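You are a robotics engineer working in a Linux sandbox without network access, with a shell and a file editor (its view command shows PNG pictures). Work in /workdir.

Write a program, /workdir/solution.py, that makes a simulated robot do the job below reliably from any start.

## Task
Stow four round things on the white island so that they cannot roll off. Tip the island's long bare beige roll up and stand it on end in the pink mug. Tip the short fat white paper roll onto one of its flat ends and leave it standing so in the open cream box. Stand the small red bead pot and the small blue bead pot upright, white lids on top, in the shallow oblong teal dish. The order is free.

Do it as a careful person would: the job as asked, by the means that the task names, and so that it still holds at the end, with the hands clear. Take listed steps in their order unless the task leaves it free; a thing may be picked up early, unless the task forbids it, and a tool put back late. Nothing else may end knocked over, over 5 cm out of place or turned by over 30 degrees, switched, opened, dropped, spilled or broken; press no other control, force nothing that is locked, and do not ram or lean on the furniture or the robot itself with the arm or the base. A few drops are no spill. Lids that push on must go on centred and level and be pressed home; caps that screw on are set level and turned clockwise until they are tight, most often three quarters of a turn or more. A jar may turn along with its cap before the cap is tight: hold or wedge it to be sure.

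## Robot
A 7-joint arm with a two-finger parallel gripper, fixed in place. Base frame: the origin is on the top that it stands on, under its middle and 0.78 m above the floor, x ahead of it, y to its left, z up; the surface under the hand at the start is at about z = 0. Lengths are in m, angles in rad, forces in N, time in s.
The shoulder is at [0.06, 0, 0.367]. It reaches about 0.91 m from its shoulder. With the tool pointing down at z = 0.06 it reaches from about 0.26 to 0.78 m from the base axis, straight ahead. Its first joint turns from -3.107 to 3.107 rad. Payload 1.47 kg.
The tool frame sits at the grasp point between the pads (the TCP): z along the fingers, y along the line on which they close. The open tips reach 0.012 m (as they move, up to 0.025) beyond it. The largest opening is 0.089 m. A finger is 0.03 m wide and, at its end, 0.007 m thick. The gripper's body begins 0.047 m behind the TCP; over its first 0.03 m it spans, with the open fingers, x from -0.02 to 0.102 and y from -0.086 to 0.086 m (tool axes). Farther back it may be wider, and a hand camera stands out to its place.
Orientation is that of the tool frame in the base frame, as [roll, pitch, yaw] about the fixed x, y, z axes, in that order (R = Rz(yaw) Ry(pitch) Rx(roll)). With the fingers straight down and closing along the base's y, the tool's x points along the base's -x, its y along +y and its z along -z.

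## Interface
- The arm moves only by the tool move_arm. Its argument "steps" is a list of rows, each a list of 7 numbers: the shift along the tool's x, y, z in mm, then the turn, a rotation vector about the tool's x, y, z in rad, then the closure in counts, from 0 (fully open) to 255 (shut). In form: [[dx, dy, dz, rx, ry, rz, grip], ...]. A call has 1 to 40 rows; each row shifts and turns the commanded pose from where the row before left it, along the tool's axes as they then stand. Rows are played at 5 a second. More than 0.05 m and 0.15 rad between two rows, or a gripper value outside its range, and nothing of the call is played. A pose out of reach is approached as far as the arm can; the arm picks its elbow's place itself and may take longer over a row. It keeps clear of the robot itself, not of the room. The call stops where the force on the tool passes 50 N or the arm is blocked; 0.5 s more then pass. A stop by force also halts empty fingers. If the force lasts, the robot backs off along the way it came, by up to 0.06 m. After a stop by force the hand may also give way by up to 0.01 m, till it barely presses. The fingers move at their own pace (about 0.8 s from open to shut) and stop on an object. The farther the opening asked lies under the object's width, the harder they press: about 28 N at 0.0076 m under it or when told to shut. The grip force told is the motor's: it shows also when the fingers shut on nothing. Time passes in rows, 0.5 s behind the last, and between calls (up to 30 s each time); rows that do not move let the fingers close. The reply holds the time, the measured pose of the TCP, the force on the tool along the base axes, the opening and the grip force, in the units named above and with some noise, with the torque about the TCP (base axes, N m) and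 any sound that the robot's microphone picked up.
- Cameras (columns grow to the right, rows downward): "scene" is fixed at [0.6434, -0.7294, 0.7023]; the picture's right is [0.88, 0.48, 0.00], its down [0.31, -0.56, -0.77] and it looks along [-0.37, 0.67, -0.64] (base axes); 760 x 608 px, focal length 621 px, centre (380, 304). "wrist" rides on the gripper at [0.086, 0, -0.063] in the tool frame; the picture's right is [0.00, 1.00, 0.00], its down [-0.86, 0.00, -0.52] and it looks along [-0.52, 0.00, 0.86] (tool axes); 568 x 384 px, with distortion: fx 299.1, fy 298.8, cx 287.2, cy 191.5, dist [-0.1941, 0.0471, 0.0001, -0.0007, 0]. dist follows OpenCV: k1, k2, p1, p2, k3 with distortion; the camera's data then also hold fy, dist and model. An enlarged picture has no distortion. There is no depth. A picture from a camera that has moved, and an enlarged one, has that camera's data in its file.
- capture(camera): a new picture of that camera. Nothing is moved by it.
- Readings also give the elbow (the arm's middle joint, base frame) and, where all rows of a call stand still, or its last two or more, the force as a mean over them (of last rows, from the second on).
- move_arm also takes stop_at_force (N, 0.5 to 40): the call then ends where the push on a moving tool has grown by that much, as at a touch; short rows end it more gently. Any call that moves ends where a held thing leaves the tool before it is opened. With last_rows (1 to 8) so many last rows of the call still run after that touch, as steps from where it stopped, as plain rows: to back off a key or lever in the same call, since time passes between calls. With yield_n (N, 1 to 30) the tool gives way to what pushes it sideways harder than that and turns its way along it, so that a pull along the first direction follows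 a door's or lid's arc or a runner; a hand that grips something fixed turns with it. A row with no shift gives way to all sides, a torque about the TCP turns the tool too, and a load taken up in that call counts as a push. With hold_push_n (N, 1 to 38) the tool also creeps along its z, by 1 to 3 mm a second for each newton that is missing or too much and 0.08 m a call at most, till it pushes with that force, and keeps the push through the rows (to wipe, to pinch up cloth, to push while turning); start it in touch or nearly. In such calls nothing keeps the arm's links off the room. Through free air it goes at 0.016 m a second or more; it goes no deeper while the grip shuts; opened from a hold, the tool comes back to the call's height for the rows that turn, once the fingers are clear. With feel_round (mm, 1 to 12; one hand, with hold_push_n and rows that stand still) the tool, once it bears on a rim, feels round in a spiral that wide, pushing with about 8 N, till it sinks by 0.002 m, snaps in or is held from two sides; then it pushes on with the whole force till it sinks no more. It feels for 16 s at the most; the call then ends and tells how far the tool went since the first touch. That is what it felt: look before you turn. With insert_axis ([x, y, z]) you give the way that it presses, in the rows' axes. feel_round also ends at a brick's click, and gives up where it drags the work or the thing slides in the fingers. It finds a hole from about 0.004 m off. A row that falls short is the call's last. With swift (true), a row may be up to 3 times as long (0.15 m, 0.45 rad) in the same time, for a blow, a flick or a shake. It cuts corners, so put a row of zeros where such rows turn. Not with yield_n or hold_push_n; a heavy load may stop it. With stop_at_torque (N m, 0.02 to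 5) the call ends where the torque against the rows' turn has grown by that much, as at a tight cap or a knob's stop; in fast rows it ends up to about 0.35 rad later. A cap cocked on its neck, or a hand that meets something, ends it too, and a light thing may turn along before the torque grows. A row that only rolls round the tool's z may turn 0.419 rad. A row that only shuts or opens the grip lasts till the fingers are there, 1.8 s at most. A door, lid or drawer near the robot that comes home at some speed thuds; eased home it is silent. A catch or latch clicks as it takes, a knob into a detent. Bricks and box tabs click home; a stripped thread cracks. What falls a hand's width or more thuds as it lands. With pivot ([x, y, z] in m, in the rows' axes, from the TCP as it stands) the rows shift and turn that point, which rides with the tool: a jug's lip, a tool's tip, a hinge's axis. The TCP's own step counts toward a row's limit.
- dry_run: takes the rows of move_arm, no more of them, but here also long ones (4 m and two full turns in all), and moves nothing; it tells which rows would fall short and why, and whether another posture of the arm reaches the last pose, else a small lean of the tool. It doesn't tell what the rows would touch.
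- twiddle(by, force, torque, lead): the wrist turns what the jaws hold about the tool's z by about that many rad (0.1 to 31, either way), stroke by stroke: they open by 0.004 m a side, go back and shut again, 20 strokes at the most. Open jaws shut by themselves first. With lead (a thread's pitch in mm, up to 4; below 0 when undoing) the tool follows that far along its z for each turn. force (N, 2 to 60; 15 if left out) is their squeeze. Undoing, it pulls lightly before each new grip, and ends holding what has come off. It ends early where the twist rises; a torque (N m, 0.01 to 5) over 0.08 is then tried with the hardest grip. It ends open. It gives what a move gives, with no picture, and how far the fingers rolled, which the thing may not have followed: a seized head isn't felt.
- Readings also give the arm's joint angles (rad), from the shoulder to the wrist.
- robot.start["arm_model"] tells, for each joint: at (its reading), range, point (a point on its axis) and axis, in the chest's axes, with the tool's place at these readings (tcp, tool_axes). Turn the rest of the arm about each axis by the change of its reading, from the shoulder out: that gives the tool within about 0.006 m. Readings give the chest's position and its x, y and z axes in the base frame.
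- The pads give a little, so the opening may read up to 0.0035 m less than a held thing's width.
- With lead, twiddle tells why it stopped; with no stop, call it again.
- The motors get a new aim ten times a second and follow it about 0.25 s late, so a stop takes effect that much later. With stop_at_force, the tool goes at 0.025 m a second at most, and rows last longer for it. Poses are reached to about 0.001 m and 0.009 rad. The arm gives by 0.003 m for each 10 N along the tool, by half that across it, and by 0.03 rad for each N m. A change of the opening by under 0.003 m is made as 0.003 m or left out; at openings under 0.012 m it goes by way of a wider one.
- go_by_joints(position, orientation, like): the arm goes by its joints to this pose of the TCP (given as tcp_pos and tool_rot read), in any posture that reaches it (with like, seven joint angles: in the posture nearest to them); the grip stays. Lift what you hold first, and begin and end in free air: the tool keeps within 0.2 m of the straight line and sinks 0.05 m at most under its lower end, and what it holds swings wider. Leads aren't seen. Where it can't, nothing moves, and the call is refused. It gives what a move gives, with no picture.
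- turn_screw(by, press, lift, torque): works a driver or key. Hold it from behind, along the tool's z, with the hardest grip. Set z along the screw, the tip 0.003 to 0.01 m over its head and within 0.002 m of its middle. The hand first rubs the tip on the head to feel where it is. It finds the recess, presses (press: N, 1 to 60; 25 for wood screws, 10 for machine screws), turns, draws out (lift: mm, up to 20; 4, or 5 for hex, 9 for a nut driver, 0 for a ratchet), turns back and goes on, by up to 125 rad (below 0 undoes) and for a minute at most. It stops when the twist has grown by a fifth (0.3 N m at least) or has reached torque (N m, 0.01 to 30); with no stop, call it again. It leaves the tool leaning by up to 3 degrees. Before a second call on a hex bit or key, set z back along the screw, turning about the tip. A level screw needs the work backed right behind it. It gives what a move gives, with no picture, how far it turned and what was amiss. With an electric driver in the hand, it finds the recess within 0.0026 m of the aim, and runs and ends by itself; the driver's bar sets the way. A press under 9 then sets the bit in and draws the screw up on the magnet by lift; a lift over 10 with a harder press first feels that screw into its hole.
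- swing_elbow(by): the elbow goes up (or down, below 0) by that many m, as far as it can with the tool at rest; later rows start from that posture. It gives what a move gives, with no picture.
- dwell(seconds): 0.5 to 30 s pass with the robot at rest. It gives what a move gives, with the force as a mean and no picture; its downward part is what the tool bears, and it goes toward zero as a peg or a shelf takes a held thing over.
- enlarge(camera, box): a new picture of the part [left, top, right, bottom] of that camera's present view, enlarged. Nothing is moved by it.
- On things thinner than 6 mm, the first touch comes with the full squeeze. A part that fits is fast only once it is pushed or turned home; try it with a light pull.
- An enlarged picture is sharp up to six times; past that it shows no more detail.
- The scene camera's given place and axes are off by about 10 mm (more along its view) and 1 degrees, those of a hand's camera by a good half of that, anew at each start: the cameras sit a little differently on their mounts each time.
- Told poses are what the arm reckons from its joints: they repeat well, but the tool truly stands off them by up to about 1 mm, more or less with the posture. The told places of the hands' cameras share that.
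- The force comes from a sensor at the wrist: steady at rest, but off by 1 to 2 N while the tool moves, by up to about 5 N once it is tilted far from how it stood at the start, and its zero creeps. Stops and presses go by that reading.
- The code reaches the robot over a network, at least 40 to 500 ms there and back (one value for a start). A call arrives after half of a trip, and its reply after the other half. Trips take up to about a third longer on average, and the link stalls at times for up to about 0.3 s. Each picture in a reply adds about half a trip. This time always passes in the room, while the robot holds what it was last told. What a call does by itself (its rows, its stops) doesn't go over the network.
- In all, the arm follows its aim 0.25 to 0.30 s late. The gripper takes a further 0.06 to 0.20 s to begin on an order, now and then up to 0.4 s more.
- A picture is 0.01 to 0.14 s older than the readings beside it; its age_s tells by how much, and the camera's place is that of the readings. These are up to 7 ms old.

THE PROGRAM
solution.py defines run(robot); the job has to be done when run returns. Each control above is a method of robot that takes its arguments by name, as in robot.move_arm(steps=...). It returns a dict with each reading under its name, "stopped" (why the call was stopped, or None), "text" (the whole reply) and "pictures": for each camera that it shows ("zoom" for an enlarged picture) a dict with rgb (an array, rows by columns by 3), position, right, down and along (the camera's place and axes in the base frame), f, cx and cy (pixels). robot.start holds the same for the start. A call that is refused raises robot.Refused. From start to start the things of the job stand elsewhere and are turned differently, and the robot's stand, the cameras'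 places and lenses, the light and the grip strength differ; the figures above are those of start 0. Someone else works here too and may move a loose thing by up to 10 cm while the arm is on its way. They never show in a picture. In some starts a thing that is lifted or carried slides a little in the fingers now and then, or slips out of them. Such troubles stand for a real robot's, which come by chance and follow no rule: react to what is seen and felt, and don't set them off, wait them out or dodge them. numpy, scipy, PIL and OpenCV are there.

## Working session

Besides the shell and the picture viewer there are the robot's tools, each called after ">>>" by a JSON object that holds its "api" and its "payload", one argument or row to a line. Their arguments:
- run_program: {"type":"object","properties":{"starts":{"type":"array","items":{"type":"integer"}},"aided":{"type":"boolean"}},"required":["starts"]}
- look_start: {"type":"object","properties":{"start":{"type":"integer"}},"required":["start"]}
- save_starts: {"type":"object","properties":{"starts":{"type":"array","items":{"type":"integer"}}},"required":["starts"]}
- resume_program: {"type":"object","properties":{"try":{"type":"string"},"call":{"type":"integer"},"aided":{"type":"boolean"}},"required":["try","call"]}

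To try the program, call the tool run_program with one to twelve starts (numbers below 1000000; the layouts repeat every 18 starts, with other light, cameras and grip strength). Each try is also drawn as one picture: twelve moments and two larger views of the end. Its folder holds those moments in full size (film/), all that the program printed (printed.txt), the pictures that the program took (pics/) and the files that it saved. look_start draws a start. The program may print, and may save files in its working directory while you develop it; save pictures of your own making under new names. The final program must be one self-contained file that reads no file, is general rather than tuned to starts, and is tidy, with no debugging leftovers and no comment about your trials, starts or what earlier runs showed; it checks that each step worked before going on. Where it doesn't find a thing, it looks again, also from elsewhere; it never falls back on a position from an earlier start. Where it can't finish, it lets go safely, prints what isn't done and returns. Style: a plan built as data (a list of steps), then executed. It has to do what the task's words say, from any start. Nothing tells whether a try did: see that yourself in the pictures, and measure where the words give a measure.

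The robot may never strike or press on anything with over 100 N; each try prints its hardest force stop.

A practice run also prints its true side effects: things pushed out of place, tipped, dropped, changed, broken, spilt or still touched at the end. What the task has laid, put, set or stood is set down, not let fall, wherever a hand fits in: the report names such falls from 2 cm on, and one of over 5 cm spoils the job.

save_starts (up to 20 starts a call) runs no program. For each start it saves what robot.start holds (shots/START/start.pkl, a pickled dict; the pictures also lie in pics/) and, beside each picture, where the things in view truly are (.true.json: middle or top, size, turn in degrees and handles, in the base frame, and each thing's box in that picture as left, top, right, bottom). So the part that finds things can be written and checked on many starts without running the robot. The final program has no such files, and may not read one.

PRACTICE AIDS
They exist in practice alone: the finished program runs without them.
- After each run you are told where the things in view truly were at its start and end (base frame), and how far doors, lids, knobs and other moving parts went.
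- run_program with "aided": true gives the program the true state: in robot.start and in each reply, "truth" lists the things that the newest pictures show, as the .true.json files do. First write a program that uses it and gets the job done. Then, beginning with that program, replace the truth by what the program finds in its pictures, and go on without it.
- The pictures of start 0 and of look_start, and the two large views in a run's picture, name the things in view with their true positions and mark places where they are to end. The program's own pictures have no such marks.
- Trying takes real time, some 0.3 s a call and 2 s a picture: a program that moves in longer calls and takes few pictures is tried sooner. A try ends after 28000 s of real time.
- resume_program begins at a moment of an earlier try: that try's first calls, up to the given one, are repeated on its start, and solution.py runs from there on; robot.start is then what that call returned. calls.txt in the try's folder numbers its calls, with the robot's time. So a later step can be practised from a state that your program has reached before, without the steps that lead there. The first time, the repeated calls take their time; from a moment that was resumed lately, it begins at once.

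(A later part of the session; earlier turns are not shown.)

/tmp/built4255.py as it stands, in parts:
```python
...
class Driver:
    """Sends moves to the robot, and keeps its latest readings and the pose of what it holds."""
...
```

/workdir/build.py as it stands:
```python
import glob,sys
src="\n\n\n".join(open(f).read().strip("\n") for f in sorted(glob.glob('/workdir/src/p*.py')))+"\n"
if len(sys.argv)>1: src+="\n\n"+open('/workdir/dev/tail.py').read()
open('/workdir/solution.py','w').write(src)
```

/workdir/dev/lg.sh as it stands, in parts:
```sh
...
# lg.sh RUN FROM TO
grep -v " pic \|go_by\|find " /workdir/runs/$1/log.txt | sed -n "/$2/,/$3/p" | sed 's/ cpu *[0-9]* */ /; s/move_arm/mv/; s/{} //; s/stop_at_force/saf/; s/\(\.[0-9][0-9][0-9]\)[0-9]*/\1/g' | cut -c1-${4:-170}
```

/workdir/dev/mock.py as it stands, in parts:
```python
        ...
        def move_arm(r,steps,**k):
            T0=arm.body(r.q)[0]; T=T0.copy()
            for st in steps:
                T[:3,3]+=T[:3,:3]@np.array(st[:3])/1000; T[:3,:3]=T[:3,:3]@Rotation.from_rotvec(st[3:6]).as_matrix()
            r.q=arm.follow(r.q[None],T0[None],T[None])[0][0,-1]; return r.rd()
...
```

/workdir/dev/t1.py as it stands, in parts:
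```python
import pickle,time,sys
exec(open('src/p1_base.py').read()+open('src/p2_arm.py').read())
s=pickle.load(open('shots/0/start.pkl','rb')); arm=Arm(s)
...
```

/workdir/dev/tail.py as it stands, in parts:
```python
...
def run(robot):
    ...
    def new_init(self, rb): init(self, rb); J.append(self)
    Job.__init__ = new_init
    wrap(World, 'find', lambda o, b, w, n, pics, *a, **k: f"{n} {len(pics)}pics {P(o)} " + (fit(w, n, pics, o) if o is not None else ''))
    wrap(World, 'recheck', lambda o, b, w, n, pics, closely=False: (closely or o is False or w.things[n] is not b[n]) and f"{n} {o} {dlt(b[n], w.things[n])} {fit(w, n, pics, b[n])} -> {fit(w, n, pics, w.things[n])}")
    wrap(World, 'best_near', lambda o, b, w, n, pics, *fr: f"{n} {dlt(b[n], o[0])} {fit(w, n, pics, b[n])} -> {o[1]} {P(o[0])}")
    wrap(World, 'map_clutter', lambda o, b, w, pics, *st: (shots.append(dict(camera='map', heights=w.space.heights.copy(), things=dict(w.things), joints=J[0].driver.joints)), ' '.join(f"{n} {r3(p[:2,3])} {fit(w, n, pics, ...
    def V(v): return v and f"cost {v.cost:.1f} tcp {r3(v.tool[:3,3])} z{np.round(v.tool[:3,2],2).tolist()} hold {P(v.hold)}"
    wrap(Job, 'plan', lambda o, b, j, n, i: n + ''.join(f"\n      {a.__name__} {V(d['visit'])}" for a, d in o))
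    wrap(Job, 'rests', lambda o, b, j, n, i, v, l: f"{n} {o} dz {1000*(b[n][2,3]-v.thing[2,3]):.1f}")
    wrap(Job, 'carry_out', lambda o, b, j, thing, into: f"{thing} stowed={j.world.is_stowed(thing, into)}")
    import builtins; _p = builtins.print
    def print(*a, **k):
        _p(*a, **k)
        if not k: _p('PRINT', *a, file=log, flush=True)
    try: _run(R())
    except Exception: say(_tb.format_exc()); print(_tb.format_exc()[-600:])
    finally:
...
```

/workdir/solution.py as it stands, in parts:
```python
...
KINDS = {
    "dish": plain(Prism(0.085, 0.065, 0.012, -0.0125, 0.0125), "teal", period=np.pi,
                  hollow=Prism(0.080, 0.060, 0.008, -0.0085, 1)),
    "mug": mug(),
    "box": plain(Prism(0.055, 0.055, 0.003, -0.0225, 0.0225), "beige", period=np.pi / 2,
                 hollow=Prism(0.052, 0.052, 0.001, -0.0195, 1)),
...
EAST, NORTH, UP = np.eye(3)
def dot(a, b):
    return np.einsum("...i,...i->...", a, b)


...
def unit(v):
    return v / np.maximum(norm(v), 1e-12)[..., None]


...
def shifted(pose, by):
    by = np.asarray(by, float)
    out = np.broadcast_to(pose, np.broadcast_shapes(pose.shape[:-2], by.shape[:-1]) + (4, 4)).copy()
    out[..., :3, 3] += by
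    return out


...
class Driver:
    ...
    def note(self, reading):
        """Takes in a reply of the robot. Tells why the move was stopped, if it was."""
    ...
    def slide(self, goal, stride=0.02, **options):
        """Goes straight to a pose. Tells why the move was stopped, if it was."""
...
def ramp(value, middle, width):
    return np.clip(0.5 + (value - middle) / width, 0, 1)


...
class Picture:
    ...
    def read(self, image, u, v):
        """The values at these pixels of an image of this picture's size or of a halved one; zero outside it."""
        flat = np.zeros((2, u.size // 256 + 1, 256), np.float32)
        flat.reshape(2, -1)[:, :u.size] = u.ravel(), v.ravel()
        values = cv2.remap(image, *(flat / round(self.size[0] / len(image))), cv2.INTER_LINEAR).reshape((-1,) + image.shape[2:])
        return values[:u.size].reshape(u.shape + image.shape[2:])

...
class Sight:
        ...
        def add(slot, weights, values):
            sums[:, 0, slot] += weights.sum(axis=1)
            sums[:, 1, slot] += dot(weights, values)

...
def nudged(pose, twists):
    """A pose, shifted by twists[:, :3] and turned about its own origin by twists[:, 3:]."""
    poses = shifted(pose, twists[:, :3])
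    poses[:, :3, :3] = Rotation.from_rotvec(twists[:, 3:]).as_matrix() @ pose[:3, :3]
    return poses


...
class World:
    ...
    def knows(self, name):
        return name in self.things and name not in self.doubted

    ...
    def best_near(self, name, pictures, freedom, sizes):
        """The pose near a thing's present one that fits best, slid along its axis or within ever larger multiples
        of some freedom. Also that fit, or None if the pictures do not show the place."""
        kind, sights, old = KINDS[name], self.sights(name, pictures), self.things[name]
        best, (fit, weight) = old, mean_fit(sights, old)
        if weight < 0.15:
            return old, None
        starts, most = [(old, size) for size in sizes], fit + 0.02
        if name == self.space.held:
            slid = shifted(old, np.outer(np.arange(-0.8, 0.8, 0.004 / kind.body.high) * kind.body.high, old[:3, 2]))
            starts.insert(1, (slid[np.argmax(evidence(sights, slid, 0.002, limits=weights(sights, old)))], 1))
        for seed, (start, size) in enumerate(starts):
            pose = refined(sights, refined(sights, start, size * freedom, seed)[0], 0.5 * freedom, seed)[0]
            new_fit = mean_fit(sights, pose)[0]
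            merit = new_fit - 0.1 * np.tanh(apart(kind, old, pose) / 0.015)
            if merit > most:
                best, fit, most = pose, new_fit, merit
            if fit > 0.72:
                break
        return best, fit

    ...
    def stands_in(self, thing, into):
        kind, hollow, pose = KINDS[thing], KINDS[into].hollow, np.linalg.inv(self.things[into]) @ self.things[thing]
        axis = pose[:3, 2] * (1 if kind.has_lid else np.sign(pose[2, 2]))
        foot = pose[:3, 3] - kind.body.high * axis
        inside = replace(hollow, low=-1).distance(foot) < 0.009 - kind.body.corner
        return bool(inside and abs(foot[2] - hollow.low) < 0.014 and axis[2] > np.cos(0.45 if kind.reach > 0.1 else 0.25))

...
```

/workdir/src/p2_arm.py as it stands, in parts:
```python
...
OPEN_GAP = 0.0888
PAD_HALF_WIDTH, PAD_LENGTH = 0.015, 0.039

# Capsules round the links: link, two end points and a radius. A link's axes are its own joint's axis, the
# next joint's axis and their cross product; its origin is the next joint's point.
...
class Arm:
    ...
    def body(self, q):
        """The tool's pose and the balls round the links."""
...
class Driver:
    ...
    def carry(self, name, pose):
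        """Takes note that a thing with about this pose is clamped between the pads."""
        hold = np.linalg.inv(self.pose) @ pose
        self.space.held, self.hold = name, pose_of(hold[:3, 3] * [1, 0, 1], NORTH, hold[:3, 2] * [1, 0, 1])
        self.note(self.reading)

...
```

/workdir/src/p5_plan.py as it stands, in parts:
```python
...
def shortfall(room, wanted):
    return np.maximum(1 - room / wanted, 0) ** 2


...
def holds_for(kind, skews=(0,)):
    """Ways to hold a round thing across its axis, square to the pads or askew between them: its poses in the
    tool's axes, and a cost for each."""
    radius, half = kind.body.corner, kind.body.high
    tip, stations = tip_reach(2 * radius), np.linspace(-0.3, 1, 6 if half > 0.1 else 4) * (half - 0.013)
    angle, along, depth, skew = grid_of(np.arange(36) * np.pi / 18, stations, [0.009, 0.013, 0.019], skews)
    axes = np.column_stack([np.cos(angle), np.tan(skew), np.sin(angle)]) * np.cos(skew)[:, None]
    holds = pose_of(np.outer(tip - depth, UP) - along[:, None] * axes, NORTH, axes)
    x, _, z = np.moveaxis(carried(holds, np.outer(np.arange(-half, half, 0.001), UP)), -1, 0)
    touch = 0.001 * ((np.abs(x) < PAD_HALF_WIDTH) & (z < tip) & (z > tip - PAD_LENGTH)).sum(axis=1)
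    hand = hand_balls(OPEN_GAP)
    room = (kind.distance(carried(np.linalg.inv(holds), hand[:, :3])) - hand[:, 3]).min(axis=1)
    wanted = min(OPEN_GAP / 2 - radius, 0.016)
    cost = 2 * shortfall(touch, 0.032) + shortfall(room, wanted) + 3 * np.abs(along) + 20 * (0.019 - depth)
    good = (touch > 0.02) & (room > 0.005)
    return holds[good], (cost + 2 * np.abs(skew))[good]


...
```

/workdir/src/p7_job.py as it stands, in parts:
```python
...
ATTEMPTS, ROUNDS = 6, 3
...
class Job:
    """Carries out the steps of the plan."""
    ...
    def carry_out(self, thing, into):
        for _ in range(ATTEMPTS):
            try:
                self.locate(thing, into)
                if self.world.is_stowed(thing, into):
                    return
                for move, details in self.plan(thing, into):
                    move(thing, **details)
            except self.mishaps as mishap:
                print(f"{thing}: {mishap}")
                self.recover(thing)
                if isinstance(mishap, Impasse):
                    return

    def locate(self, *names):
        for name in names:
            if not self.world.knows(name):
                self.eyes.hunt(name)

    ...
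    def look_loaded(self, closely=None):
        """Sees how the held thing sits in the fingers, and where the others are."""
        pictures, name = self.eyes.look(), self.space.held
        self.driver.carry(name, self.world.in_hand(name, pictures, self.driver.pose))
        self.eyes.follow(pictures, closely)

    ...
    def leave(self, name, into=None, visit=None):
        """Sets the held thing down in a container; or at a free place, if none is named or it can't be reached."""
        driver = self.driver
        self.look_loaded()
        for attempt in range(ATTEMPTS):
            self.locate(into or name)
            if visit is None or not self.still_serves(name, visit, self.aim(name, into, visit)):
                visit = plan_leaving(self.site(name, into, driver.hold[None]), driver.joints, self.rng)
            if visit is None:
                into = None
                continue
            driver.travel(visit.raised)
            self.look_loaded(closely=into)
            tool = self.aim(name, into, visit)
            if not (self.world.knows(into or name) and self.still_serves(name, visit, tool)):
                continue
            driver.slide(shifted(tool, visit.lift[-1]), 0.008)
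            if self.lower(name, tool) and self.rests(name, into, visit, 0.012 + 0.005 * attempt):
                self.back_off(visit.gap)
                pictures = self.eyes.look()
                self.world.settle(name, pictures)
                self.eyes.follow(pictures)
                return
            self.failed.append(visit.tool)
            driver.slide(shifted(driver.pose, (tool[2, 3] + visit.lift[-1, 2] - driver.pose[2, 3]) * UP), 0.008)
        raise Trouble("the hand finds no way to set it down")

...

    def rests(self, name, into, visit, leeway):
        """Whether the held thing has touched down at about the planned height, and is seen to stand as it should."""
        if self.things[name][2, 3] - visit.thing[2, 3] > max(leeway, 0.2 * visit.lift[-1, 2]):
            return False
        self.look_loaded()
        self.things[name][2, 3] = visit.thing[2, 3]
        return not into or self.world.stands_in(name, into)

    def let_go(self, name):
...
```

```bash
cd /workdir && python3 - <<'EOF'
import re
def sub(f,a,b):
    s=open(f).read(); assert s.count(a)==1,(f,a,s.count(a)); open(f,'w').write(s.replace(a,b))
sub('src/p2_arm.py','''PAD_HALF_WIDTH, PAD_LENGTH = 0.015, 0.039
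''','''PAD_HALF_WIDTH, PAD_LENGTH = 0.015, 0.039
HAND_CAMERA = np.array([0.086, 0, -0.063])
''')
sub('src/p5_plan.py','''    cost = 2 * shortfall(touch, 0.032) + shortfall(room, wanted) + 3 * np.abs(along) + 20 * (0.019 - depth)
    good = (touch > 0.02) & (room > 0.005)
    return holds[good], (cost + 2 * np.abs(skew))[good]
''','''    seen_end_on = ramp(np.abs(dot(axes, unit(HAND_CAMERA - holds[:, :3, 3]))), 0.92, 0.14)
    cost = (2 * shortfall(touch, 0.032) + shortfall(room, wanted) + 3 * np.abs(along) + 20 * (0.019 - depth)
            + 2 * np.abs(skew) + 0.8 * seen_end_on)
    good = (touch > 0.02) & (room > 0.005)
    return holds[good], cost[good]
''')
sub('src/p7_job.py','''self.rests(name, into, visit, 0.012 + 0.005 * attempt):''','''self.rests(name, into, visit):''')
sub('src/p7_job.py','''        for attempt in range(ATTEMPTS):
            self.locate(into or name)''','''        for _ in range(ATTEMPTS):
            self.locate(into or name)''')
sub('src/p7_job.py','''    def rests(self, name, into, visit, leeway):
        """Whether the held thing has touched down at about the planned height, and is seen to stand as it should."""
        if self.things[name][2, 3] - visit.thing[2, 3] > max(leeway, 0.2 * visit.lift[-1, 2]):
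            return False
        self.look_loaded()
        self.things[name][2, 3] = visit.thing[2, 3]
        return not into or self.world.stands_in(name, into)
''','''    def rests(self, name, into, visit):
        """Whether the held thing, having touched down, is seen to rest as planned. A touch that has come a little
        early means that it has slid down between the pads."""
        early = self.things[name][2, 3] - visit.thing[2, 3]
        if early > min(KINDS[name].body.high, 0.06):
            return False
        self.driver.carry(name, shifted(self.things[name], -early * UP))
        self.look_loaded()
        if into:
            return self.world.knows(into) and self.world.stands_in(name, into)
        return self.things[name][2, 3] - visit.thing[2, 3] < 0.014
''')
sub('dev/tail.py','''lambda o, b, j, n, i, v, l:''','''lambda o, b, j, n, i, v:''')
EOF
python3 build.py dev; sed -i 's/if weight < 0.15:/if weight < 0.06:/' solution.py; cd dev; python3 ih2.py pot 014_start15 | tail -7
```

```text
01415  28 blue ang  140   20   1   0 w[.01 .12] .32|   0   0   0|  10  -0   0|  20  -0   0| -10   0   0
01415  30 blue ang  140   20   1   0 w[.  .1] .33|   0   0   0|  10  -0   0|  -0   9 -10| -10   0   0
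01415  32 blue ang  140   20   0   0 w[.   .12] .22|   0   0   0|  10   0   0|  20   0   0| -10  -0   0
01415  34 blue ang  140   20   0   0 w[.   .12] .17|   0   0   0|  10  -0   0|  20   0   0| -10   0   0
01415  36 blue ang  140   25  -0   0 w[.01 .09] .31|   0   0   0|  10  -0   0|  20   0   0| -10   0   0
01415  38 blue ang  140   25  -1   0 w[.01 .09] .49|   0   0   0|  10  -0   0|  20   0   0| -10   0   0
01415  40 blue ang  140   25  -2   0 w[.   .12] .28|   0   0   0|  10   0   0|  20  -0   0| -10  -0   0
```

```bash
cd /workdir && grep -H "recheck .* False" runs/01[1-5]*/log.txt | cut -c1-170 | sed 's/runs\///; s/\/log.txt//' ; grep -H "hunt" runs/01[1-5]*/log.txt | cut -d: -f1 | uniq -c
```

```text
011_start6:  70.0 cpu   37 recheck red pot False d[0, 0, 0] a0.0 fit 0.00 w1.0 -> fit 0.00 w1.0
013_start11: 133.5 cpu   52 recheck red pot False d[0, 0, 0] a0.0 fit 0.16 w1.0 -> fit 0.16 w1.0
013_start8: 161.5 cpu   59 recheck paper roll False d[0, 0, 0] a0.0 fit 0.16 w4.0 -> fit 0.16 w4.0
013_start9: 182.1 cpu   59 recheck box False d[0, 0, 0] a0.0 fit 0.32 w1.3 -> fit 0.32 w1.3
      6 runs/011_start1/log.txt
     10 runs/011_start2/log.txt
      5 runs/015_start20/log.txt
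```

```bash
cd /workdir && python3 - <<'EOF'
def sub(f,a,b):
    s=open(f).read(); assert s.count(a)==1,(f,a,s.count(a)); open(f,'w').write(s.replace(a,b))
sub('src/p7_job.py','''            return self.world.knows(into) and self.world.stands_in(name, into)
''','''            return self.world.stands_in(name, into) and (early < 0.012 or self.world.knows(into))
''')
s=open('build.py').read()
s=s.replace("open('/workdir/solution.py'","for extra in sys.argv[2:]: src+='\\n\\n'+open(f'/workdir/dev/{extra}.py').read()\nopen('/workdir/solution.py'")
open('build.py','w').write(s)
EOF
cat > dev/drop.py <<'EOF'
# practice only: spoils the first carry of each small thing, to exercise the recovery
_take = Job.take; _done = set()
def _bad_take(self, name, visit):
    _take(self, name, visit)
    if name in _done or name not in ('red pot', 'blue pot', 'paper roll'): return
    _done.add(name)
    d = self.driver; p = d.pose
    thing = self.things[name]
    if name == 'paper roll':
        goal = shifted(p, (0.055 - thing[2, 3]) * UP)
    else:
        best = None
        for sign in (1, -1):
            g = nudged(p, np.hstack([np.zeros(3), sign * 0.9 * p[:3, 1]])[None])[0]
            if best is None or g[2, 2] < best[2, 2]: best = g
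        goal = shifted(best, (0.065 - thing[2, 3]) * UP)
    d.slide(goal, 0.008, stop_at_force=5)
    d.robot.move_arm(steps=[[0, 0, 0, 0, 0, 0, 0]])
    d.robot.move_arm(steps=[[0, 0, -20, 0, 0, 0, 0]] * 4)
    d.closure = 255
    d.note(d.robot.move_arm(steps=[[0, 0, 0, 0, 0, 0, 255]]))
Job.take = _bad_take
EOF
python3 build.py dev drop
```

```text
(no output)
```

>>> {"api": "run_program", "payload": {
  "starts": [36,40,41,48],
  "aided": true
}}

```text
start 36: the program ran to its end; ended at 407 s after 249 calls; force stops 0; side effects: none; picture: runs/016_start36/film.png
truly, at the start (base frame, m): bracelet roll middle [0.277, 0.308, 0.021], turned 155.0 degrees; mug middle [0.469, -0.008, 0.048], turned -132.0 degrees; till roll middle [0.626, -0.004, 0.033], turned -134.0 degrees; small gift box middle [0.513, -0.151, 0.023], turned -71.0 degrees; sealed bead pot middle [0.381, -0.129, 0.032], turned -123.0 degrees; sorting dish middle [0.334, -0.335, 0.013], turned 4.0 degrees; sealed bead pot middle [0.219, -0.245, 0.032], turned 34.0 degrees; bangle middle [0.612, -0.321, 0.013], turned -11.0 degrees; sunglasses middle [0.699, -0.136, 0.024], turned 57.0 degrees; bangle middle [0.547, -0.38, 0.013], turned 27.0 degrees; bangle middle [0.493, -0.438, 0.013], turned -7.0 degrees; bangle tray middle [0.58, -0.41, 0.013], turned 45.0 degrees; bangle middle [0.672, -0.38, 0.013], turned -70.0 degrees
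truly, at the end (base frame, m): bracelet roll middle [0.481, 0.003, 0.142], turned -34.0 degrees; mug middle [0.469, -0.008, 0.048], turned -132.0 degrees; till roll middle [0.512, -0.153, 0.044], turned 83.0 degrees; small gift box middle [0.513, -0.151, 0.023], turned -71.0 degrees; sealed bead pot middle [0.294, -0.338, 0.037], turned -146.0 degrees; sorting dish middle [0.334, -0.335, 0.013], turned 4.0 degrees; sealed bead pot middle [0.373, -0.332, 0.037], turned 33.0 degrees; bangle middle [0.493, -0.438, 0.013], turned -7.0 degrees; bangle middle [0.547, -0.38, 0.013], turned 27.0 degrees
truly, parts that move: hat stretcher block slides from -22 (shut) to 0 (open) mm: 0 at the start, 0 to 0 on the way, 0 at the end; hat stretcher crank turns from 0 (shut) to 360 (open) degrees: 0 at the start, 0 to 0 on the way, 0 at the end; tagging gun trigger slides from 0 (shut) to 10 (open) mm: -0 at the start, -0 to -0 on the way, -0 at the end
red pot: it has slipped out of the fingers
red pot: the arm finds no clear way
blue pot: it has slipped out of the fingers
paper roll: it has slipped out of the fingers
end 406 s, cpu 81 pics 95 MB 461

start 40: the program ran to its end; ended at 450 s after 239 calls; force stops 0; side effects: none; picture: runs/016_start40/film.png
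truly, at the start (base frame, m): bracelet roll middle [0.025, 0.409, 0.021], turned 136.0 degrees; mug middle [0.418, 0.509, 0.048], turned -130.0 degrees; till roll middle [0.346, 0.378, 0.033], turned -72.0 degrees; small gift box middle [0.419, 0.231, 0.023], turned -9.0 degrees; sealed bead pot middle [0.28, -0.084, 0.032], turned 136.0 degrees; sorting dish middle [0.394, 0.049, 0.013], turned 21.0 degrees; sealed bead pot middle [0.373, -0.137, 0.032], turned 61.0 degrees; bangle middle [0.658, 0.039, 0.013], turned 38.0 degrees
truly, at the end (base frame, m): bracelet roll middle [0.431, 0.523, 0.142], turned 34.0 degrees; mug middle [0.418, 0.509, 0.048], turned -130.0 degrees; till roll middle [0.42, 0.229, 0.044], turned -69.0 degrees; small gift box middle [0.419, 0.231, 0.023], turned -9.0 degrees; sealed bead pot middle [0.357, 0.034, 0.037], turned -163.0 degrees; sorting dish middle [0.394, 0.049, 0.013], turned 21.0 degrees; sealed bead pot middle [0.433, 0.064, 0.037], turned 103.0 degrees
truly, parts that move: hat stretcher block slides from -22 (shut) to 0 (open) mm: 0 at the start, 0 to 0 on the way, 0 at the end; hat stretcher crank turns from 0 (shut) to 360 (open) degrees: 0 at the start, 0 to 0 on the way, 0 at the end
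red pot: it has slipped out of the fingers
blue pot: it has slipped out of the fingers
paper roll: it has slipped out of the fingers
end 449 s, cpu 78 pics 92 MB 435

start 41: the program ran to its end; ended at 59 s after 26 calls; force stops 0; side effects: none; picture: runs/016_start41/film.png
truly, at the start (base frame, m): bracelet roll middle [0.656, -0.472, 0.021], turned -106.0 degrees; mug middle [0.353, -0.48, 0.048], turned 167.0 degrees; till roll middle [0.624, -0.271, 0.033], turned 18.0 degrees; small gift box middle [0.49, -0.187, 0.023], turned 142.0 degrees; sealed bead pot middle [0.723, -0.249, 0.032], turned -36.0 degrees; sorting dish middle [0.699, -0.007, 0.013], turned 177.0 degrees; sealed bead pot middle [0.774, -0.149, 0.032], turned 3.0 degrees; bangle middle [0.443, 0.026, 0.013], turned -153.0 degrees; bangle middle [0.377, -0.033, 0.013], turned 169.0 degrees; bangle middle [0.376, 0.088, 0.013], turned 117.0 degrees; bangle middle [0.318, 0.026, 0.013], turned 110.0 degrees; bangle tray middle [0.41, 0.057, 0.013], turned -135.0 degrees; bangle middle [0.497, 0.085, 0.013], turned 173.0 degrees; bangle middle [0.438, 0.149, 0.013], turned 162.0 degrees; sunglasses middle [0.291, -0.218, 0.024], turned -123.0 degrees
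truly, at the end (base frame, m): bracelet roll middle [0.656, -0.472, 0.021], turned -106.0 degrees; mug middle [0.353, -0.48, 0.048], turned 167.0 degrees; till roll middle [0.624, -0.271, 0.033], turned 18.0 degrees; small gift box middle [0.49, -0.187, 0.023], turned 142.0 degrees; sealed bead pot middle [0.723, -0.249, 0.032], turned -36.0 degrees; sorting dish middle [0.699, -0.007, 0.013], turned 177.0 degrees; sealed bead pot middle [0.774, -0.149, 0.032], turned 3.0 degrees; bangle middle [0.497, 0.085, 0.013], turned 173.0 degrees; bangle middle [0.438, 0.149, 0.013], turned 162.0 degrees; bangle middle [0.443, 0.026, 0.013], turned -153.0 degrees; bangle tray middle [0.41, 0.057, 0.013], turned -135.0 degrees; bangle middle [0.376, 0.088, 0.013], turned 117.0 degrees; bangle middle [0.377, -0.033, 0.013], turned 169.0 degrees
truly, parts that move: hat stretcher block slides from -22 (shut) to 0 (open) mm: 0 at the start, 0 to 0 on the way, 0 at the end
stopped: the arm finds no clear way
not done: the red pot does not stand in the dish
not done: the blue pot does not stand in the dish
not done: the paper roll does not stand in the box
not done: the long roll does not stand in the mug
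end 59 s, cpu 16 pics 8 MB 243

start 48: the program ran to its end; ended at 371 s after 236 calls; force stops 0; side effects: none; picture: runs/016_start48/film.png
truly, at the start (base frame, m): bracelet roll middle [0.588, -0.524, 0.021], turned 91.0 degrees; mug middle [0.332, -0.427, 0.048], turned 111.0 degrees; till roll middle [0.614, -0.284, 0.033], turned -106.0 degrees; small gift box middle [0.501, -0.208, 0.023], turned 115.0 degrees; sealed bead pot middle [0.496, -0.406, 0.032], turned -22.0 degrees; sorting dish middle [0.64, 0.029, 0.013], turned -133.0 degrees; sealed bead pot middle [0.712, -0.132, 0.032], turned -66.0 degrees; hat stretcher block middle [0.194, -0.612, 0.182], slid to 0.0 (shut -0.022, open 0.0); hat stretcher crank middle [0.094, -0.44, 0.032], turned to 0.0 degrees (shut 0.0, open 360.0); earring holder middle [0.169, -0.324, 0.02], turned -145.0 degrees; sunglasses middle [0.291, -0.218, 0.024], turned -123.0 degrees; small gift box lid middle [0.113, -0.17, 0.039], turned -141.0 degrees; snap press lever middle [-0.143, -0.55, 0.32], turned to -0.0 degrees (shut 0.0, open 48.0); small gift box middle [0.113, -0.17, 0.023], turned -141.0 degrees; tagging gun middle [-0.075, -0.347, 0.014], turned -115.0 degrees; snap press ram middle [-0.141, -0.552, 0.145], slid to -0.0 (shut 0.0, open 0.04)
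truly, at the end (base frame, m): bracelet roll middle [0.34, -0.445, 0.142], turned 86.0 degrees; mug middle [0.332, -0.427, 0.048], turned 111.0 degrees; till roll middle [0.501, -0.207, 0.044], turned 97.0 degrees; small gift box middle [0.501, -0.209, 0.023], turned 115.0 degrees; sealed bead pot middle [0.612, 0.004, 0.037], turned 38.0 degrees; sorting dish middle [0.64, 0.029, 0.013], turned -133.0 degrees; sealed bead pot middle [0.672, 0.059, 0.037], turned -60.0 degrees; hat stretcher block middle [0.194, -0.612, 0.182], slid to 0.0 (shut -0.022, open 0.0); earring holder middle [0.169, -0.324, 0.02], turned -145.0 degrees; hat stretcher crank middle [0.094, -0.44, 0.032], turned to 0.0 degrees (shut 0.0, open 360.0); sunglasses middle [0.291, -0.218, 0.024], turned -123.0 degrees; small gift box lid middle [0.113, -0.17, 0.039], turned -141.0 degrees; snap press lever middle [-0.143, -0.55, 0.32], turned to -0.0 degrees (shut 0.0, open 48.0)
truly, parts that move: hat stretcher block slides from -22 (shut) to 0 (open) mm: 0 at the start, 0 to 0 on the way, 0 at the end; hat stretcher crank turns from 0 (shut) to 360 (open) degrees: 0 at the start, 0 to 0 on the way, 0 at the end; snap press lever turns from 0 (shut) to 48 (open) degrees: -0 at the start, -0 to -0 on the way, -0 at the end; snap press ram slides from 0 (shut) to 40 (open) mm: -0 at the start, -0 to -0 on the way, -0 at the end
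red pot: it has slipped out of the fingers
blue pot: it has slipped out of the fingers
blue pot: the arm finds no clear way
paper roll: it has slipped out of the fingers
end 371 s, cpu 84 pics 96 MB 438
```

```bash
cd /workdir && cat runs/016_start41/log.txt | cut -c1-220; echo; grep -v "pic \|recheck\|find \|best_near" runs/016_start36/log.txt | grep -B12 -A6 "no clear way" | cut -c1-200;  grep -v "pic \|recheck\|find \|best_near" runs/016_start48/log.txt | grep -B12 -A6 "no clear way" | cut -c1-200
```

```text
   0.0 cpu    1 find dish 1pics [0.688, 0.017, 0.012] z[0.0, 0.0, 1.0] fit 0.98 w1.0
   0.0 cpu    1 find mug 1pics [0.356, -0.476, 0.048] z[0.0, 0.0, 1.0] fit 0.71 w1.0
   0.0 cpu    1 find box 1pics [0.475, -0.173, 0.022] z[0.0, 0.0, 1.0] fit 0.77 w1.0
   0.0 cpu    1 find red pot 1pics [0.717, -0.236, 0.032] z[0.0, 0.0, 1.0] fit 0.72 w0.9
   0.0 cpu    1 find blue pot 1pics [0.769, -0.132, 0.032] z[0.0, 0.0, 1.0] fit 0.65 w0.9
   0.0 cpu    2 find long roll 1pics [0.649, -0.466, 0.021] z[0.28, 0.96, 0.0] fit 0.96 w1.0
   0.0 cpu    2    move_arm 1 {} tcp [0.395, 0.027, 0.381] F [0.0, 0.0, 0.0] gap 0.0888   
   3.0 cpu    2    go_by_joints 0 {} tcp [0.446, -0.214, 0.474] F [0.0, 0.1, 0.0] gap 0.0888   dq 0.02
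   5.4 cpu    2    go_by_joints 0 {} tcp [0.358, -0.556, 0.458] F [-0.1, 0.1, 0.1] gap 0.0888   dq 0.03
   8.4 cpu    2    pic 0 wrist ['survey']
   8.4 cpu    2    go_by_joints 0 {} tcp [0.547, -0.3, 0.463] F [-0.2, -0.1, 0.0] gap 0.0888   dq 0.05
  11.3 cpu    2    pic 1 wrist ['survey']
  11.3 cpu    2    go_by_joints 0 {} tcp [0.619, 0.037, 0.434] F [-0.1, 0.1, 0.1] gap 0.0888   dq 0.04
  14.1 cpu    2    pic 2 wrist ['survey']
  14.1 cpu    2    go_by_joints 0 {} tcp [0.562, -0.151, 0.416] F [-0.2, 0.1, -0.1] gap 0.0888   dq 0.01
  17.7 cpu    2    go_by_joints 0 {} tcp [0.46, -0.287, 0.412] F [0.1, 0.1, 0.2] gap 0.0888   dq 0.04
  19.9 cpu    2    go_by_joints 0 {} tcp [0.33, -0.378, 0.419] F [0.2, 0.0, 0.1] gap 0.0888   dq 0.01
  22.1 cpu    2    pic 3 wrist ['survey']
  22.1 cpu    2    pic 4 scene ['survey']
  22.1 cpu    3 find dish 5pics [0.696, -0.004, 0.012] z[0.0, 0.0, 1.0] fit 0.76 w4.0
  22.1 cpu    4 find box 5pics [0.49, -0.188, 0.022] z[0.0, 0.0, 1.0] fit 0.69 w5.0
  22.1 cpu    4 find mug 5pics [0.374, -0.485, 0.048] z[0.0, 0.0, 1.0] fit 0.62 w2.2
  22.1 cpu    7 find long roll 5pics [0.658, -0.469, 0.021] z[0.27, 0.96, 0.0] fit 0.62 w4.7
  22.1 cpu    8 find dish 1pics [0.688, 0.017, 0.012] z[0.0, 0.0, 1.0] fit 0.98 w1.0
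  22.1 cpu    8 find dish 1pics [0.688, 0.017, 0.012] z[0.0, 0.0, 1.0] fit 0.98 w1.0
  22.1 cpu    8 find box 1pics [0.475, -0.173, 0.022] z[0.0, 0.0, 1.0] fit 0.77 w1.0
  22.1 cpu    8 find box 1pics [0.475, -0.173, 0.022] z[0.0, 0.0, 1.0] fit 0.77 w1.0
  22.1 cpu    8 find mug 1pics [0.356, -0.476, 0.048] z[0.0, 0.0, 1.0] fit 0.71 w1.0
  22.1 cpu    8 find mug 1pics [0.357, -0.476, 0.048] z[0.0, 0.0, 1.0] fit 0.72 w1.0
  22.1 cpu    8 find long roll 1pics [0.649, -0.466, 0.021] z[0.28, 0.96, 0.0] fit 0.96 w1.0
  22.1 cpu    9 find long roll 1pics [0.649, -0.466, 0.021] z[0.28, 0.96, 0.0] fit 0.96 w1.0
  22.1 cpu   10 find red pot 7pics [0.724, -0.25, 0.032] z[0.0, 0.0, 1.0] fit 0.63 w4.5
  22.1 cpu   11 find blue pot 7pics [0.775, -0.15, 0.032] z[0.0, 0.0, 1.0] fit 0.65 w5.7
  22.1 cpu   13 find paper roll 7pics [0.624, -0.271, 0.033] z[0.96, 0.29, 0.0] fit 0.65 w6.5
  22.1 cpu   16    go_by_joints 0 {} tcp [0.67, -0.236, 0.426] F [-0.1, 0.4, -0.1] gap 0.0888   dq 0.04
  39.0 cpu   16    go_by_joints 0 {} tcp [0.775, -0.087, 0.422] F [-0.4, 0.4, -0.2] gap 0.0888   dq 0.05
  41.2 cpu   16    pic 5 wrist ['survey']
  41.2 cpu   16    go_by_joints 0 {} tcp [0.685, -0.136, 0.436] F [-0.4, 0.1, -0.1] gap 0.0888   dq 0.00
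  44.8 cpu   16    go_by_joints 0 {} tcp [0.561, -0.134, 0.469] F [0.1, -0.2, 0.1] gap 0.0888   dq 0.01
  47.5 cpu   16    go_by_joints 0 {} tcp [0.521, -0.122, 0.487] F [0.1, -0.2, 0.2] gap 0.0888   dq 0.06
  49.0 cpu   16    pic 6 wrist ['survey']
  49.0 cpu   16    go_by_joints 0 {} tcp [0.456, -0.473, 0.479] F [0.4, 0.2, 0.2] gap 0.0888   dq 0.03
  51.8 cpu   16    pic 7 wrist ['survey']
  51.8 cpu   16    go_by_joints 0 {} tcp [0.554, -0.028, 0.417] F [0.1, 0.0, 0.2] gap 0.0888   dq 0.05
  54.9 cpu   16    go_by_joints 0 {} tcp [0.523, 0.093, 0.418] F [-0.1, -0.2, 0.2] gap 0.0888   dq 0.25
  56.4 cpu   16    go_by_joints 0 {} tcp [0.524, 0.093, 0.417] F [0.1, -0.1, -0.2] gap 0.0888   dq 0.25
  57.6 cpu   16    go_by_joints 0 {} tcp [0.524, 0.093, 0.417] F [0.0, -0.1, -0.2] gap 0.0888   dq 0.25
PRINT stopped: the arm finds no clear way
PRINT not done: the red pot does not stand in the dish
PRINT not done: the blue pot does not stand in the dish
PRINT not done: the paper roll does not stand in the box
PRINT not done: the long roll does not stand in the mug
  59.0 cpu   16 END {'dish': '[0.699, -0.007, 0.012] z[0.0, 0.0, 1.0]', 'box': '[0.489, -0.188, 0.022] z[0.0, 0.0, 1.0]', 'mug': '[0.369, -0.484, 0.048] z[0.0, 0.0, 1.0]', 'long roll': '[0.656, -0.473, 0.021] z[0.28, 0.9
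PRINT end 59 s, cpu 16 pics 8 MB 243

  87.2 cpu   37    move_arm 12 {'stop_at_force': 5} tcp [0.381, -0.13, 0.09] F [-0.4, 0.3, -0.4] gap 0.0353   
  90.3 cpu   37    move_arm 1 {} tcp [0.381, -0.13, 0.09] F [-0.3, -0.1, 0.2] gap 0.0888   
  90.3 cpu   37    move_arm 4 {} tcp [0.426, -0.103, 0.15] F [-0.4, 0.0, 0.2] gap 0.0888   
  90.3 cpu   37    move_arm 1 {} tcp [0.426, -0.103, 0.15] F [-0.4, 0.2, 0.3] gap 0.0   
PRINT red pot: it has slipped out of the fingers
  95.5 cpu   37    move_arm 1 {} tcp [0.426, -0.103, 0.15] F [-0.5, 0.1, 0.2] gap 0.0884   
  97.4 cpu   37    go_by_joints 0 {} tcp [0.575, -0.113, 0.282] F [0.0, 0.1, 0.0] gap 0.0884   dq 0.04
  98.9 cpu   37    go_by_joints 0 {} tcp [0.49, 0.111, 0.303] F [0.1, -0.1, 0.3] gap 0.0884   dq 0.03
 101.0 cpu   38    go_by_joints 0 {} tcp [0.48, -0.24, 0.34] F [0.0, 0.1, 0.1] gap 0.0884   dq 0.15
 104.7 cpu   38    go_by_joints 0 {} tcp [0.409, -0.348, 0.364] F [-0.2, -0.2, 0.3] gap 0.0884   dq 0.20
 105.8 cpu   38    go_by_joints 0 {} tcp [0.409, -0.348, 0.364] F [-0.1, -0.1, -0.1] gap 0.0884   dq 0.20
 107.7 cpu   38    go_by_joints 0 {} tcp [0.41, -0.348, 0.364] F [-0.1, 0.0, -0.1] gap 0.0884   dq 0.20
PRINT red pot: the arm finds no clear way
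 108.8 cpu   38    go_by_joints 0 {} tcp [0.468, -0.116, 0.325] F [0.1, 0.0, 0.3] gap 0.0884   dq 0.02
 110.2 cpu   38    go_by_joints 0 {} tcp [0.231, -0.315, 0.275] F [-0.2, 0.0, 0.1] gap 0.0884   dq 0.01
 113.2 cpu   39    go_by_joints 0 {} tcp [0.32, -0.079, 0.304] F [-0.2, 0.1, 0.2] gap 0.0884   dq 0.00
 117.0 cpu   39    go_by_joints 0 {} tcp [0.28, 0.053, 0.385] F [0.1, 0.5, -0.1] gap 0.0884   dq 0.03
 118.8 cpu   39    go_by_joints 0 {} tcp [0.432, -0.004, 0.381] F [-0.4, -0.1, 0.3] gap 0.0884   dq 0.01
 121.5 cpu   39    go_by_joints 0 {} tcp [0.495, -0.312, 0.313] F [-0.1, 0.1, -0.5] gap 0.0884   dq 0.05
 161.6 cpu   52    move_arm 4 {} tcp [0.71, -0.128, 0.107] F [0.0, -0.2, -0.2] gap 0.089   
 161.6 cpu   52    move_arm 1 {} tcp [0.711, -0.128, 0.107] F [0.0, -0.2, 0.0] gap 0.0   
PRINT blue pot: it has slipped out of the fingers
 165.7 cpu   52    move_arm 1 {} tcp [0.711, -0.128, 0.107] F [0.0, -0.2, -0.1] gap 0.088   
 167.3 cpu   53    go_by_joints 0 {} tcp [0.587, -0.09, 0.383] F [0.1, -0.3, 0.1] gap 0.088   dq 0.01
 169.3 cpu   53    go_by_joints 0 {} tcp [0.62, -0.216, 0.371] F [-0.2, 0.0, -0.2] gap 0.088   dq 0.05
 171.8 cpu   53    go_by_joints 0 {} tcp [0.608, -0.387, 0.397] F [0.1, -0.2, -0.1] gap 0.088   dq 0.05
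 174.1 cpu   53    go_by_joints 0 {} tcp [0.793, -0.134, 0.375] F [0.3, -0.1, -0.2] gap 0.088   dq 0.04
 176.2 cpu   53    go_by_joints 0 {} tcp [0.561, -0.268, 0.379] F [0.1, -0.2, 0.0] gap 0.088   dq 0.06
 178.9 cpu   53    go_by_joints 0 {} tcp [0.343, -0.241, 0.299] F [0.3, -0.3, -0.1] gap 0.088   dq 0.26
 181.4 cpu   53    go_by_joints 0 {} tcp [0.344, -0.241, 0.299] F [0.4, -0.1, -0.1] gap 0.088   dq 0.26
 182.4 cpu   53    go_by_joints 0 {} tcp [0.344, -0.241, 0.299] F [0.4, -0.2, -0.2] gap 0.088   dq 0.26
PRINT blue pot: the arm finds no clear way
 183.4 cpu   53    go_by_joints 0 {} tcp [0.575, -0.079, 0.357] F [0.2, 0.0, -0.2] gap 0.088   dq 0.06
 185.2 cpu   54    go_by_joints 0 {} tcp [0.635, -0.202, 0.355] F [0.0, -0.3, -0.1] gap 0.088   dq 0.06
 187.7 cpu   54    go_by_joints 0 {} tcp [0.638, -0.371, 0.309] F [0.1, 0.1, -0.1] gap 0.088   dq 0.04
 189.9 cpu   54    go_by_joints 0 {} tcp [0.779, -0.173, 0.348] F [0.3, 0.1, -1.2] gap 0.088   dq 0.01
 192.4 cpu   54    go_by_joints 0 {} tcp [0.648, -0.208, 0.465] F [0.0, -0.7, -0.2] gap 0.088   dq 0.03
 195.0 cpu   58 plan blue pot
```

```bash
cd /workdir && ls runs/016_start41; tail -5 runs/016_start41/calls.txt | cut -c1-600; grep -h "dq 0.[1-9]\|dq [1-9]" runs/01*/log.txt | grep -v "left the tool" | awk '{print $NF}' | sort | uniq -c | tr '\n' ' '; grep -h "go_by_joints" runs/01*/log.txt | wc -l; grep -h REFUSED runs/*/log.txt | cut -c1-250 | head
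```

```text
calls.txt
film
film.png
log.txt
pics
printed.txt
shots.pkl
solution.py
22 52.1 s capture
23 54.9 s go_by_joints
24 56.4 s go_by_joints
25 57.6 s go_by_joints
26 59.0 s go_by_joints
     14 0.10       7 0.11       5 0.12       5 0.13       7 0.14       6 0.15       2 0.16       3 0.17       4 0.18       1 0.19       4 0.20       1 0.22       3 0.25       6 0.26       1 0.27       1 0.28       1 0.90       1 1.89 1408
1171.3 cpu  390    REFUSED go_by_joints it found no way there; nothing moved
 329.0 cpu  134    REFUSED go_by_joints it found no way there; nothing moved
 186.4 cpu   49    REFUSED go_by_joints it found no way there; nothing moved
 233.9 cpu   62    REFUSED go_by_joints it found no way there; nothing moved
```

```bash
cd /workdir && grep -H "dq 0.[2-9]\|dq [1-9]" runs/01*/log.txt | cut -c1-190; grep -H -B3 -A3 REFUSED runs/01*/log.txt | cut -c1-170; cat > /tmp/solution_probe.py <<'EOF'
EOF
cat > dev/jl.py <<'EOF'
_hop = Driver.hop
def _h(self, goal, longest):
    out = _hop(self, goal, longest)
    if out[0] and np.abs(self.joints - goal).max() > 0.12:
        open('jl.txt', 'a').write(f"goal {goal.round(2).tolist()} got-goal {(self.joints - goal).round(2).tolist()} low {self.arm.low.round(2).tolist()} zero {self.arm.zero.round(2).tolist()} text {self.reading['text'][:200]!r}\n")
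    return out
Driver.hop = _h
EOF
python3 build.py dev jl
```

```text
runs/010_start4/log.txt: 108.8 cpu  105    go_by_joints 0 {} tcp [0.04, 0.024, 0.603] F [0.1, -0.6, -0.7] gap 0.064   dq 0.90
runs/010_start8/log.txt:  12.6 cpu   43    go_by_joints 0 {} tcp [0.082, 0.397, 0.445] F [0.0, -0.5, -1.3] gap 0.0888   dq 0.28
runs/011_start2/log.txt: 232.1 cpu   56    go_by_joints 0 {} tcp [-0.074, 0.474, 0.111] F [-2.6, 0.3, 0.8] gap 0.0063 the held thing left the tool  dq 0.98
runs/011_start2/log.txt: 272.3 cpu   63    go_by_joints 0 {} tcp [0.223, 0.474, 0.229] F [3.5, -1.0, 0.4] gap 0.0 the held thing left the tool  dq 0.28
runs/011_start3/log.txt: 413.6 cpu  140    go_by_joints 0 {} tcp [0.392, -0.335, 0.295] F [0.7, -0.8, -1.0] gap 0.0836   dq 0.26
runs/011_start3/log.txt: 415.0 cpu  140    go_by_joints 0 {} tcp [0.392, -0.334, 0.296] F [0.5, -0.9, -0.5] gap 0.0836   dq 0.26
runs/011_start3/log.txt: 416.0 cpu  140    go_by_joints 0 {} tcp [0.392, -0.334, 0.296] F [0.4, -0.8, -0.4] gap 0.0836   dq 0.26
runs/014_start13/log.txt: 224.5 cpu   65    go_by_joints 0 {} tcp [0.55, 0.012, 0.262] F [-0.4, -0.4, -0.9] gap 0.042   dq 0.20
runs/014_start29/log.txt: 183.3 cpu   65    go_by_joints 0 {} tcp [0.598, -0.231, 0.358] F [0.0, -0.2, -0.8] gap 0.0649   dq 1.89
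runs/015_start20/log.txt:  45.2 cpu   16    go_by_joints 0 {} tcp [0.224, 0.38, 0.491] F [-0.2, 0.3, 0.2] gap 0.0889   dq 0.27
runs/016_start36/log.txt: 104.7 cpu   38    go_by_joints 0 {} tcp [0.409, -0.348, 0.364] F [-0.2, -0.2, 0.3] gap 0.0884   dq 0.20
runs/016_start36/log.txt: 105.8 cpu   38    go_by_joints 0 {} tcp [0.409, -0.348, 0.364] F [-0.1, -0.1, -0.1] gap 0.0884   dq 0.20
runs/016_start36/log.txt: 107.7 cpu   38    go_by_joints 0 {} tcp [0.41, -0.348, 0.364] F [-0.1, 0.0, -0.1] gap 0.0884   dq 0.20
runs/016_start36/log.txt: 297.1 cpu   67    go_by_joints 0 {} tcp [0.389, -0.138, 0.324] F [0.0, 0.2, -0.1] gap 0.0876   dq 0.22
runs/016_start41/log.txt:  54.9 cpu   16    go_by_joints 0 {} tcp [0.523, 0.093, 0.418] F [-0.1, -0.2, 0.2] gap 0.0888   dq 0.25
runs/016_start41/log.txt:  56.4 cpu   16    go_by_joints 0 {} tcp [0.524, 0.093, 0.417] F [0.1, -0.1, -0.2] gap 0.0888   dq 0.25
runs/016_start41/log.txt:  57.6 cpu   16    go_by_joints 0 {} tcp [0.524, 0.093, 0.417] F [0.0, -0.1, -0.2] gap 0.0888   dq 0.25
runs/016_start48/log.txt: 178.9 cpu   53    go_by_joints 0 {} tcp [0.343, -0.241, 0.299] F [0.3, -0.3, -0.1] gap 0.088   dq 0.26
runs/016_start48/log.txt: 181.4 cpu   53    go_by_joints 0 {} tcp [0.344, -0.241, 0.299] F [0.4, -0.1, -0.1] gap 0.088   dq 0.26
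runs/016_start48/log.txt: 182.4 cpu   53    go_by_joints 0 {} tcp [0.344, -0.241, 0.299] F [0.4, -0.2, -0.2] gap 0.088   dq 0.26
runs/010_start7/log.txt- 329.0 cpu  133    pic 41 scene ['leave']
runs/010_start7/log.txt- 329.0 cpu  133    pic 42 wrist ['leave']
runs/010_start7/log.txt- 329.0 cpu  133 best_near long roll d[-3, -4, -1] a0.2 fit 0.50 w0.6 -> 0.656741527229651 [0.136, -0.183, 0.101] z[-0.66, -0.76, -0.0]
runs/010_start7/log.txt: 329.0 cpu  134    REFUSED go_by_joints it found no way there; nothing moved
runs/010_start7/log.txt- 329.0 cpu  134    go_by_joints 0 {} tcp [0.258, -0.316, 0.134] F [-0.1, -0.5, -0.6] gap 0.0416   dq 0.07
runs/010_start7/log.txt- 334.9 cpu  134    go_by_joints 0 {} tcp [0.376, -0.272, 0.211] F [0.3, -0.8, -0.6] gap 0.0416   dq 0.02
runs/010_start7/log.txt- 336.8 cpu  134    go_by_joints 0 {} tcp [0.389, -0.138, 0.279] F [0.4, -0.6, 0.1] gap 0.0416   dq 0.01
--
runs/011_start2/log.txt- 180.6 cpu   49 best_near paper roll d[0, 2, -1] a0.2 fit 0.30 w1.3 -> 0.5090278498768457 [0.233, 0.456, 0.111] z[-0.13, -0.99, 0.01]
runs/011_start2/log.txt- 180.6 cpu   49    go_by_joints 0 {} tcp [0.249, 0.5, 0.255] F [0.7, 0.3, 0.2] gap 0.0644   dq 0.05
runs/011_start2/log.txt- 184.7 cpu   49    go_by_joints 0 {} tcp [0.482, 0.466, 0.392] F [1.2, -0.6, -0.3] gap 0.0644   dq 0.07
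runs/011_start2/log.txt: 186.4 cpu   49    REFUSED go_by_joints it found no way there; nothing moved
runs/011_start2/log.txt- 186.4 cpu   49    go_by_joints 0 {} tcp [0.495, 0.415, 0.175] F [0.6, 0.8, -0.1] gap 0.0644   dq 0.00
runs/011_start2/log.txt- 188.6 cpu   49    go_by_joints 0 {} tcp [0.485, 0.398, 0.154] F [0.5, 0.3, 0.3] gap 0.0644   dq 0.02
runs/011_start2/log.txt- 189.8 cpu   49    pic 41 scene ['leave']
--
runs/014_start15/log.txt- 231.5 cpu   61    pic 60 wrist ['leave']
runs/014_start15/log.txt- 231.5 cpu   61 best_near long roll d[0, 0, 0] a0.0 fit 0.80 w0.6 -> 0.7976392482299056 [0.205, -0.162, 0.122] z[0.92, 0.38, -0.01]
runs/014_start15/log.txt- 231.5 cpu   62    go_by_joints 0 {} tcp [0.253, -0.246, 0.194] F [0.1, -0.4, -1.3] gap 0.042   dq 0.07
runs/014_start15/log.txt: 233.9 cpu   62    REFUSED go_by_joints it found no way there; nothing moved
runs/014_start15/log.txt- 233.9 cpu   62    go_by_joints 0 {} tcp [0.403, -0.152, 0.182] F [0.2, -0.4, -1.4] gap 0.042   dq 0.15
runs/014_start15/log.txt- 235.9 cpu   62    go_by_joints 0 {} tcp [0.446, -0.101, 0.199] F [0.1, -0.5, -1.3] gap 0.042   dq 0.03
runs/014_start15/log.txt- 237.0 cpu   62    go_by_joints 0 {} tcp [0.532, -0.067, 0.28] F [-0.1, -0.5, -1.1] gap 0.0416   dq 0.05
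```

>>> {"api": "run_program", "payload": {
  "starts": [41],
  "aided": true
}}

```text
start 41: the program ran to its end; ended at 277 s after 146 calls; force stops 0; side effects: none; picture: runs/017_start41/film.png
truly, at the start (base frame, m): bracelet roll middle [0.656, -0.472, 0.021], turned -106.0 degrees; mug middle [0.353, -0.48, 0.048], turned 167.0 degrees; till roll middle [0.624, -0.271, 0.033], turned 18.0 degrees; small gift box middle [0.49, -0.187, 0.023], turned 142.0 degrees; sealed bead pot middle [0.723, -0.249, 0.032], turned -36.0 degrees; sorting dish middle [0.699, -0.007, 0.013], turned 177.0 degrees; sealed bead pot middle [0.774, -0.149, 0.032], turned 3.0 degrees; bangle middle [0.443, 0.026, 0.013], turned -153.0 degrees; bangle middle [0.377, -0.033, 0.013], turned 169.0 degrees; bangle middle [0.376, 0.088, 0.013], turned 117.0 degrees; bangle middle [0.318, 0.026, 0.013], turned 110.0 degrees; bangle tray middle [0.41, 0.057, 0.013], turned -135.0 degrees; bangle middle [0.497, 0.085, 0.013], turned 173.0 degrees; bangle middle [0.438, 0.149, 0.013], turned 162.0 degrees; sunglasses middle [0.291, -0.218, 0.024], turned -123.0 degrees
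truly, at the end (base frame, m): bracelet roll middle [0.371, -0.485, 0.142], turned 25.0 degrees; mug middle [0.353, -0.48, 0.048], turned 167.0 degrees; till roll middle [0.488, -0.19, 0.044], turned 45.0 degrees; small gift box middle [0.49, -0.187, 0.023], turned 142.0 degrees; sealed bead pot middle [0.734, -0.011, 0.037], turned -25.0 degrees; sorting dish middle [0.699, -0.007, 0.013], turned 177.0 degrees; sealed bead pot middle [0.655, -0.006, 0.037], turned 11.0 degrees; bangle middle [0.497, 0.085, 0.013], turned 173.0 degrees; bangle middle [0.443, 0.026, 0.013], turned -153.0 degrees
truly, parts that move: hat stretcher block slides from -22 (shut) to 0 (open) mm: 0 at the start, 0 to 0 on the way, 0 at the end; hat stretcher crank turns from 0 (shut) to 360 (open) degrees: 0 at the start, 0 to 0 on the way, 0 at the end
end 276 s, cpu 57 pics 62 MB 401
```

```bash
cd /workdir && cat runs/017_start41/jl.txt; grep -B6 -A6 "dq 1.89" runs/014_start29/log.txt | cut -c1-170; cat > solution.py <<'EOF'
def run(robot):
    print(robot.start["joint angles"], robot.start["tcp_pos"], robot.start["tool_rot"], robot.start["text"][:400])
EOF
```

```text
 175.8 cpu   63    pic 43 scene ['leave']
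 175.8 cpu   63    pic 44 wrist ['leave']
 175.8 cpu   64 best_near paper roll d[0, 0, 0] a0.0 fit 0.58 w1.1 -> 0.5824286705305824 [0.596, -0.282, 0.113] z[-0.98, 0.22, -0.01]
 175.8 cpu   65    go_by_joints 0 {} tcp [0.726, -0.292, 0.211] F [-0.5, 0.0, -1.1] gap 0.0649   dq 0.06
 179.7 cpu   65    go_by_joints 0 {} tcp [0.728, -0.373, 0.289] F [-0.7, -0.2, -0.9] gap 0.0649   dq 0.09
 181.6 cpu   65    go_by_joints 0 {} tcp [0.675, -0.301, 0.219] F [-0.3, 0.0, -0.8] gap 0.0649   dq 0.01
 183.3 cpu   65    go_by_joints 0 {} tcp [0.598, -0.231, 0.358] F [0.0, -0.2, -0.8] gap 0.0649   dq 1.89
 187.0 cpu   65    go_by_joints 0 {} tcp [0.631, -0.257, 0.337] F [-0.1, -0.4, -1.1] gap 0.0649   dq 0.03
 188.9 cpu   65    go_by_joints 0 {} tcp [0.627, -0.239, 0.315] F [-0.6, 0.1, -0.9] gap 0.0649   dq 0.02
 190.0 cpu   65    go_by_joints 0 {} tcp [0.622, -0.273, 0.253] F [-0.2, -0.1, -1.1] gap 0.0649   dq 0.05
 191.5 cpu   65    go_by_joints 0 {} tcp [0.604, -0.25, 0.221] F [-0.3, 0.4, -0.5] gap 0.0649   dq 0.03
 192.9 cpu   65    go_by_joints 0 {} tcp [0.512, -0.196, 0.158] F [-0.3, 0.4, -0.7] gap 0.0649   dq 0.05
 194.5 cpu   65    go_by_joints 0 {} tcp [0.488, -0.175, 0.151] F [-0.1, 0.3, -0.4] gap 0.0649   dq 0.04cat: runs/017_start41/jl.txt: No such file or directory
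```

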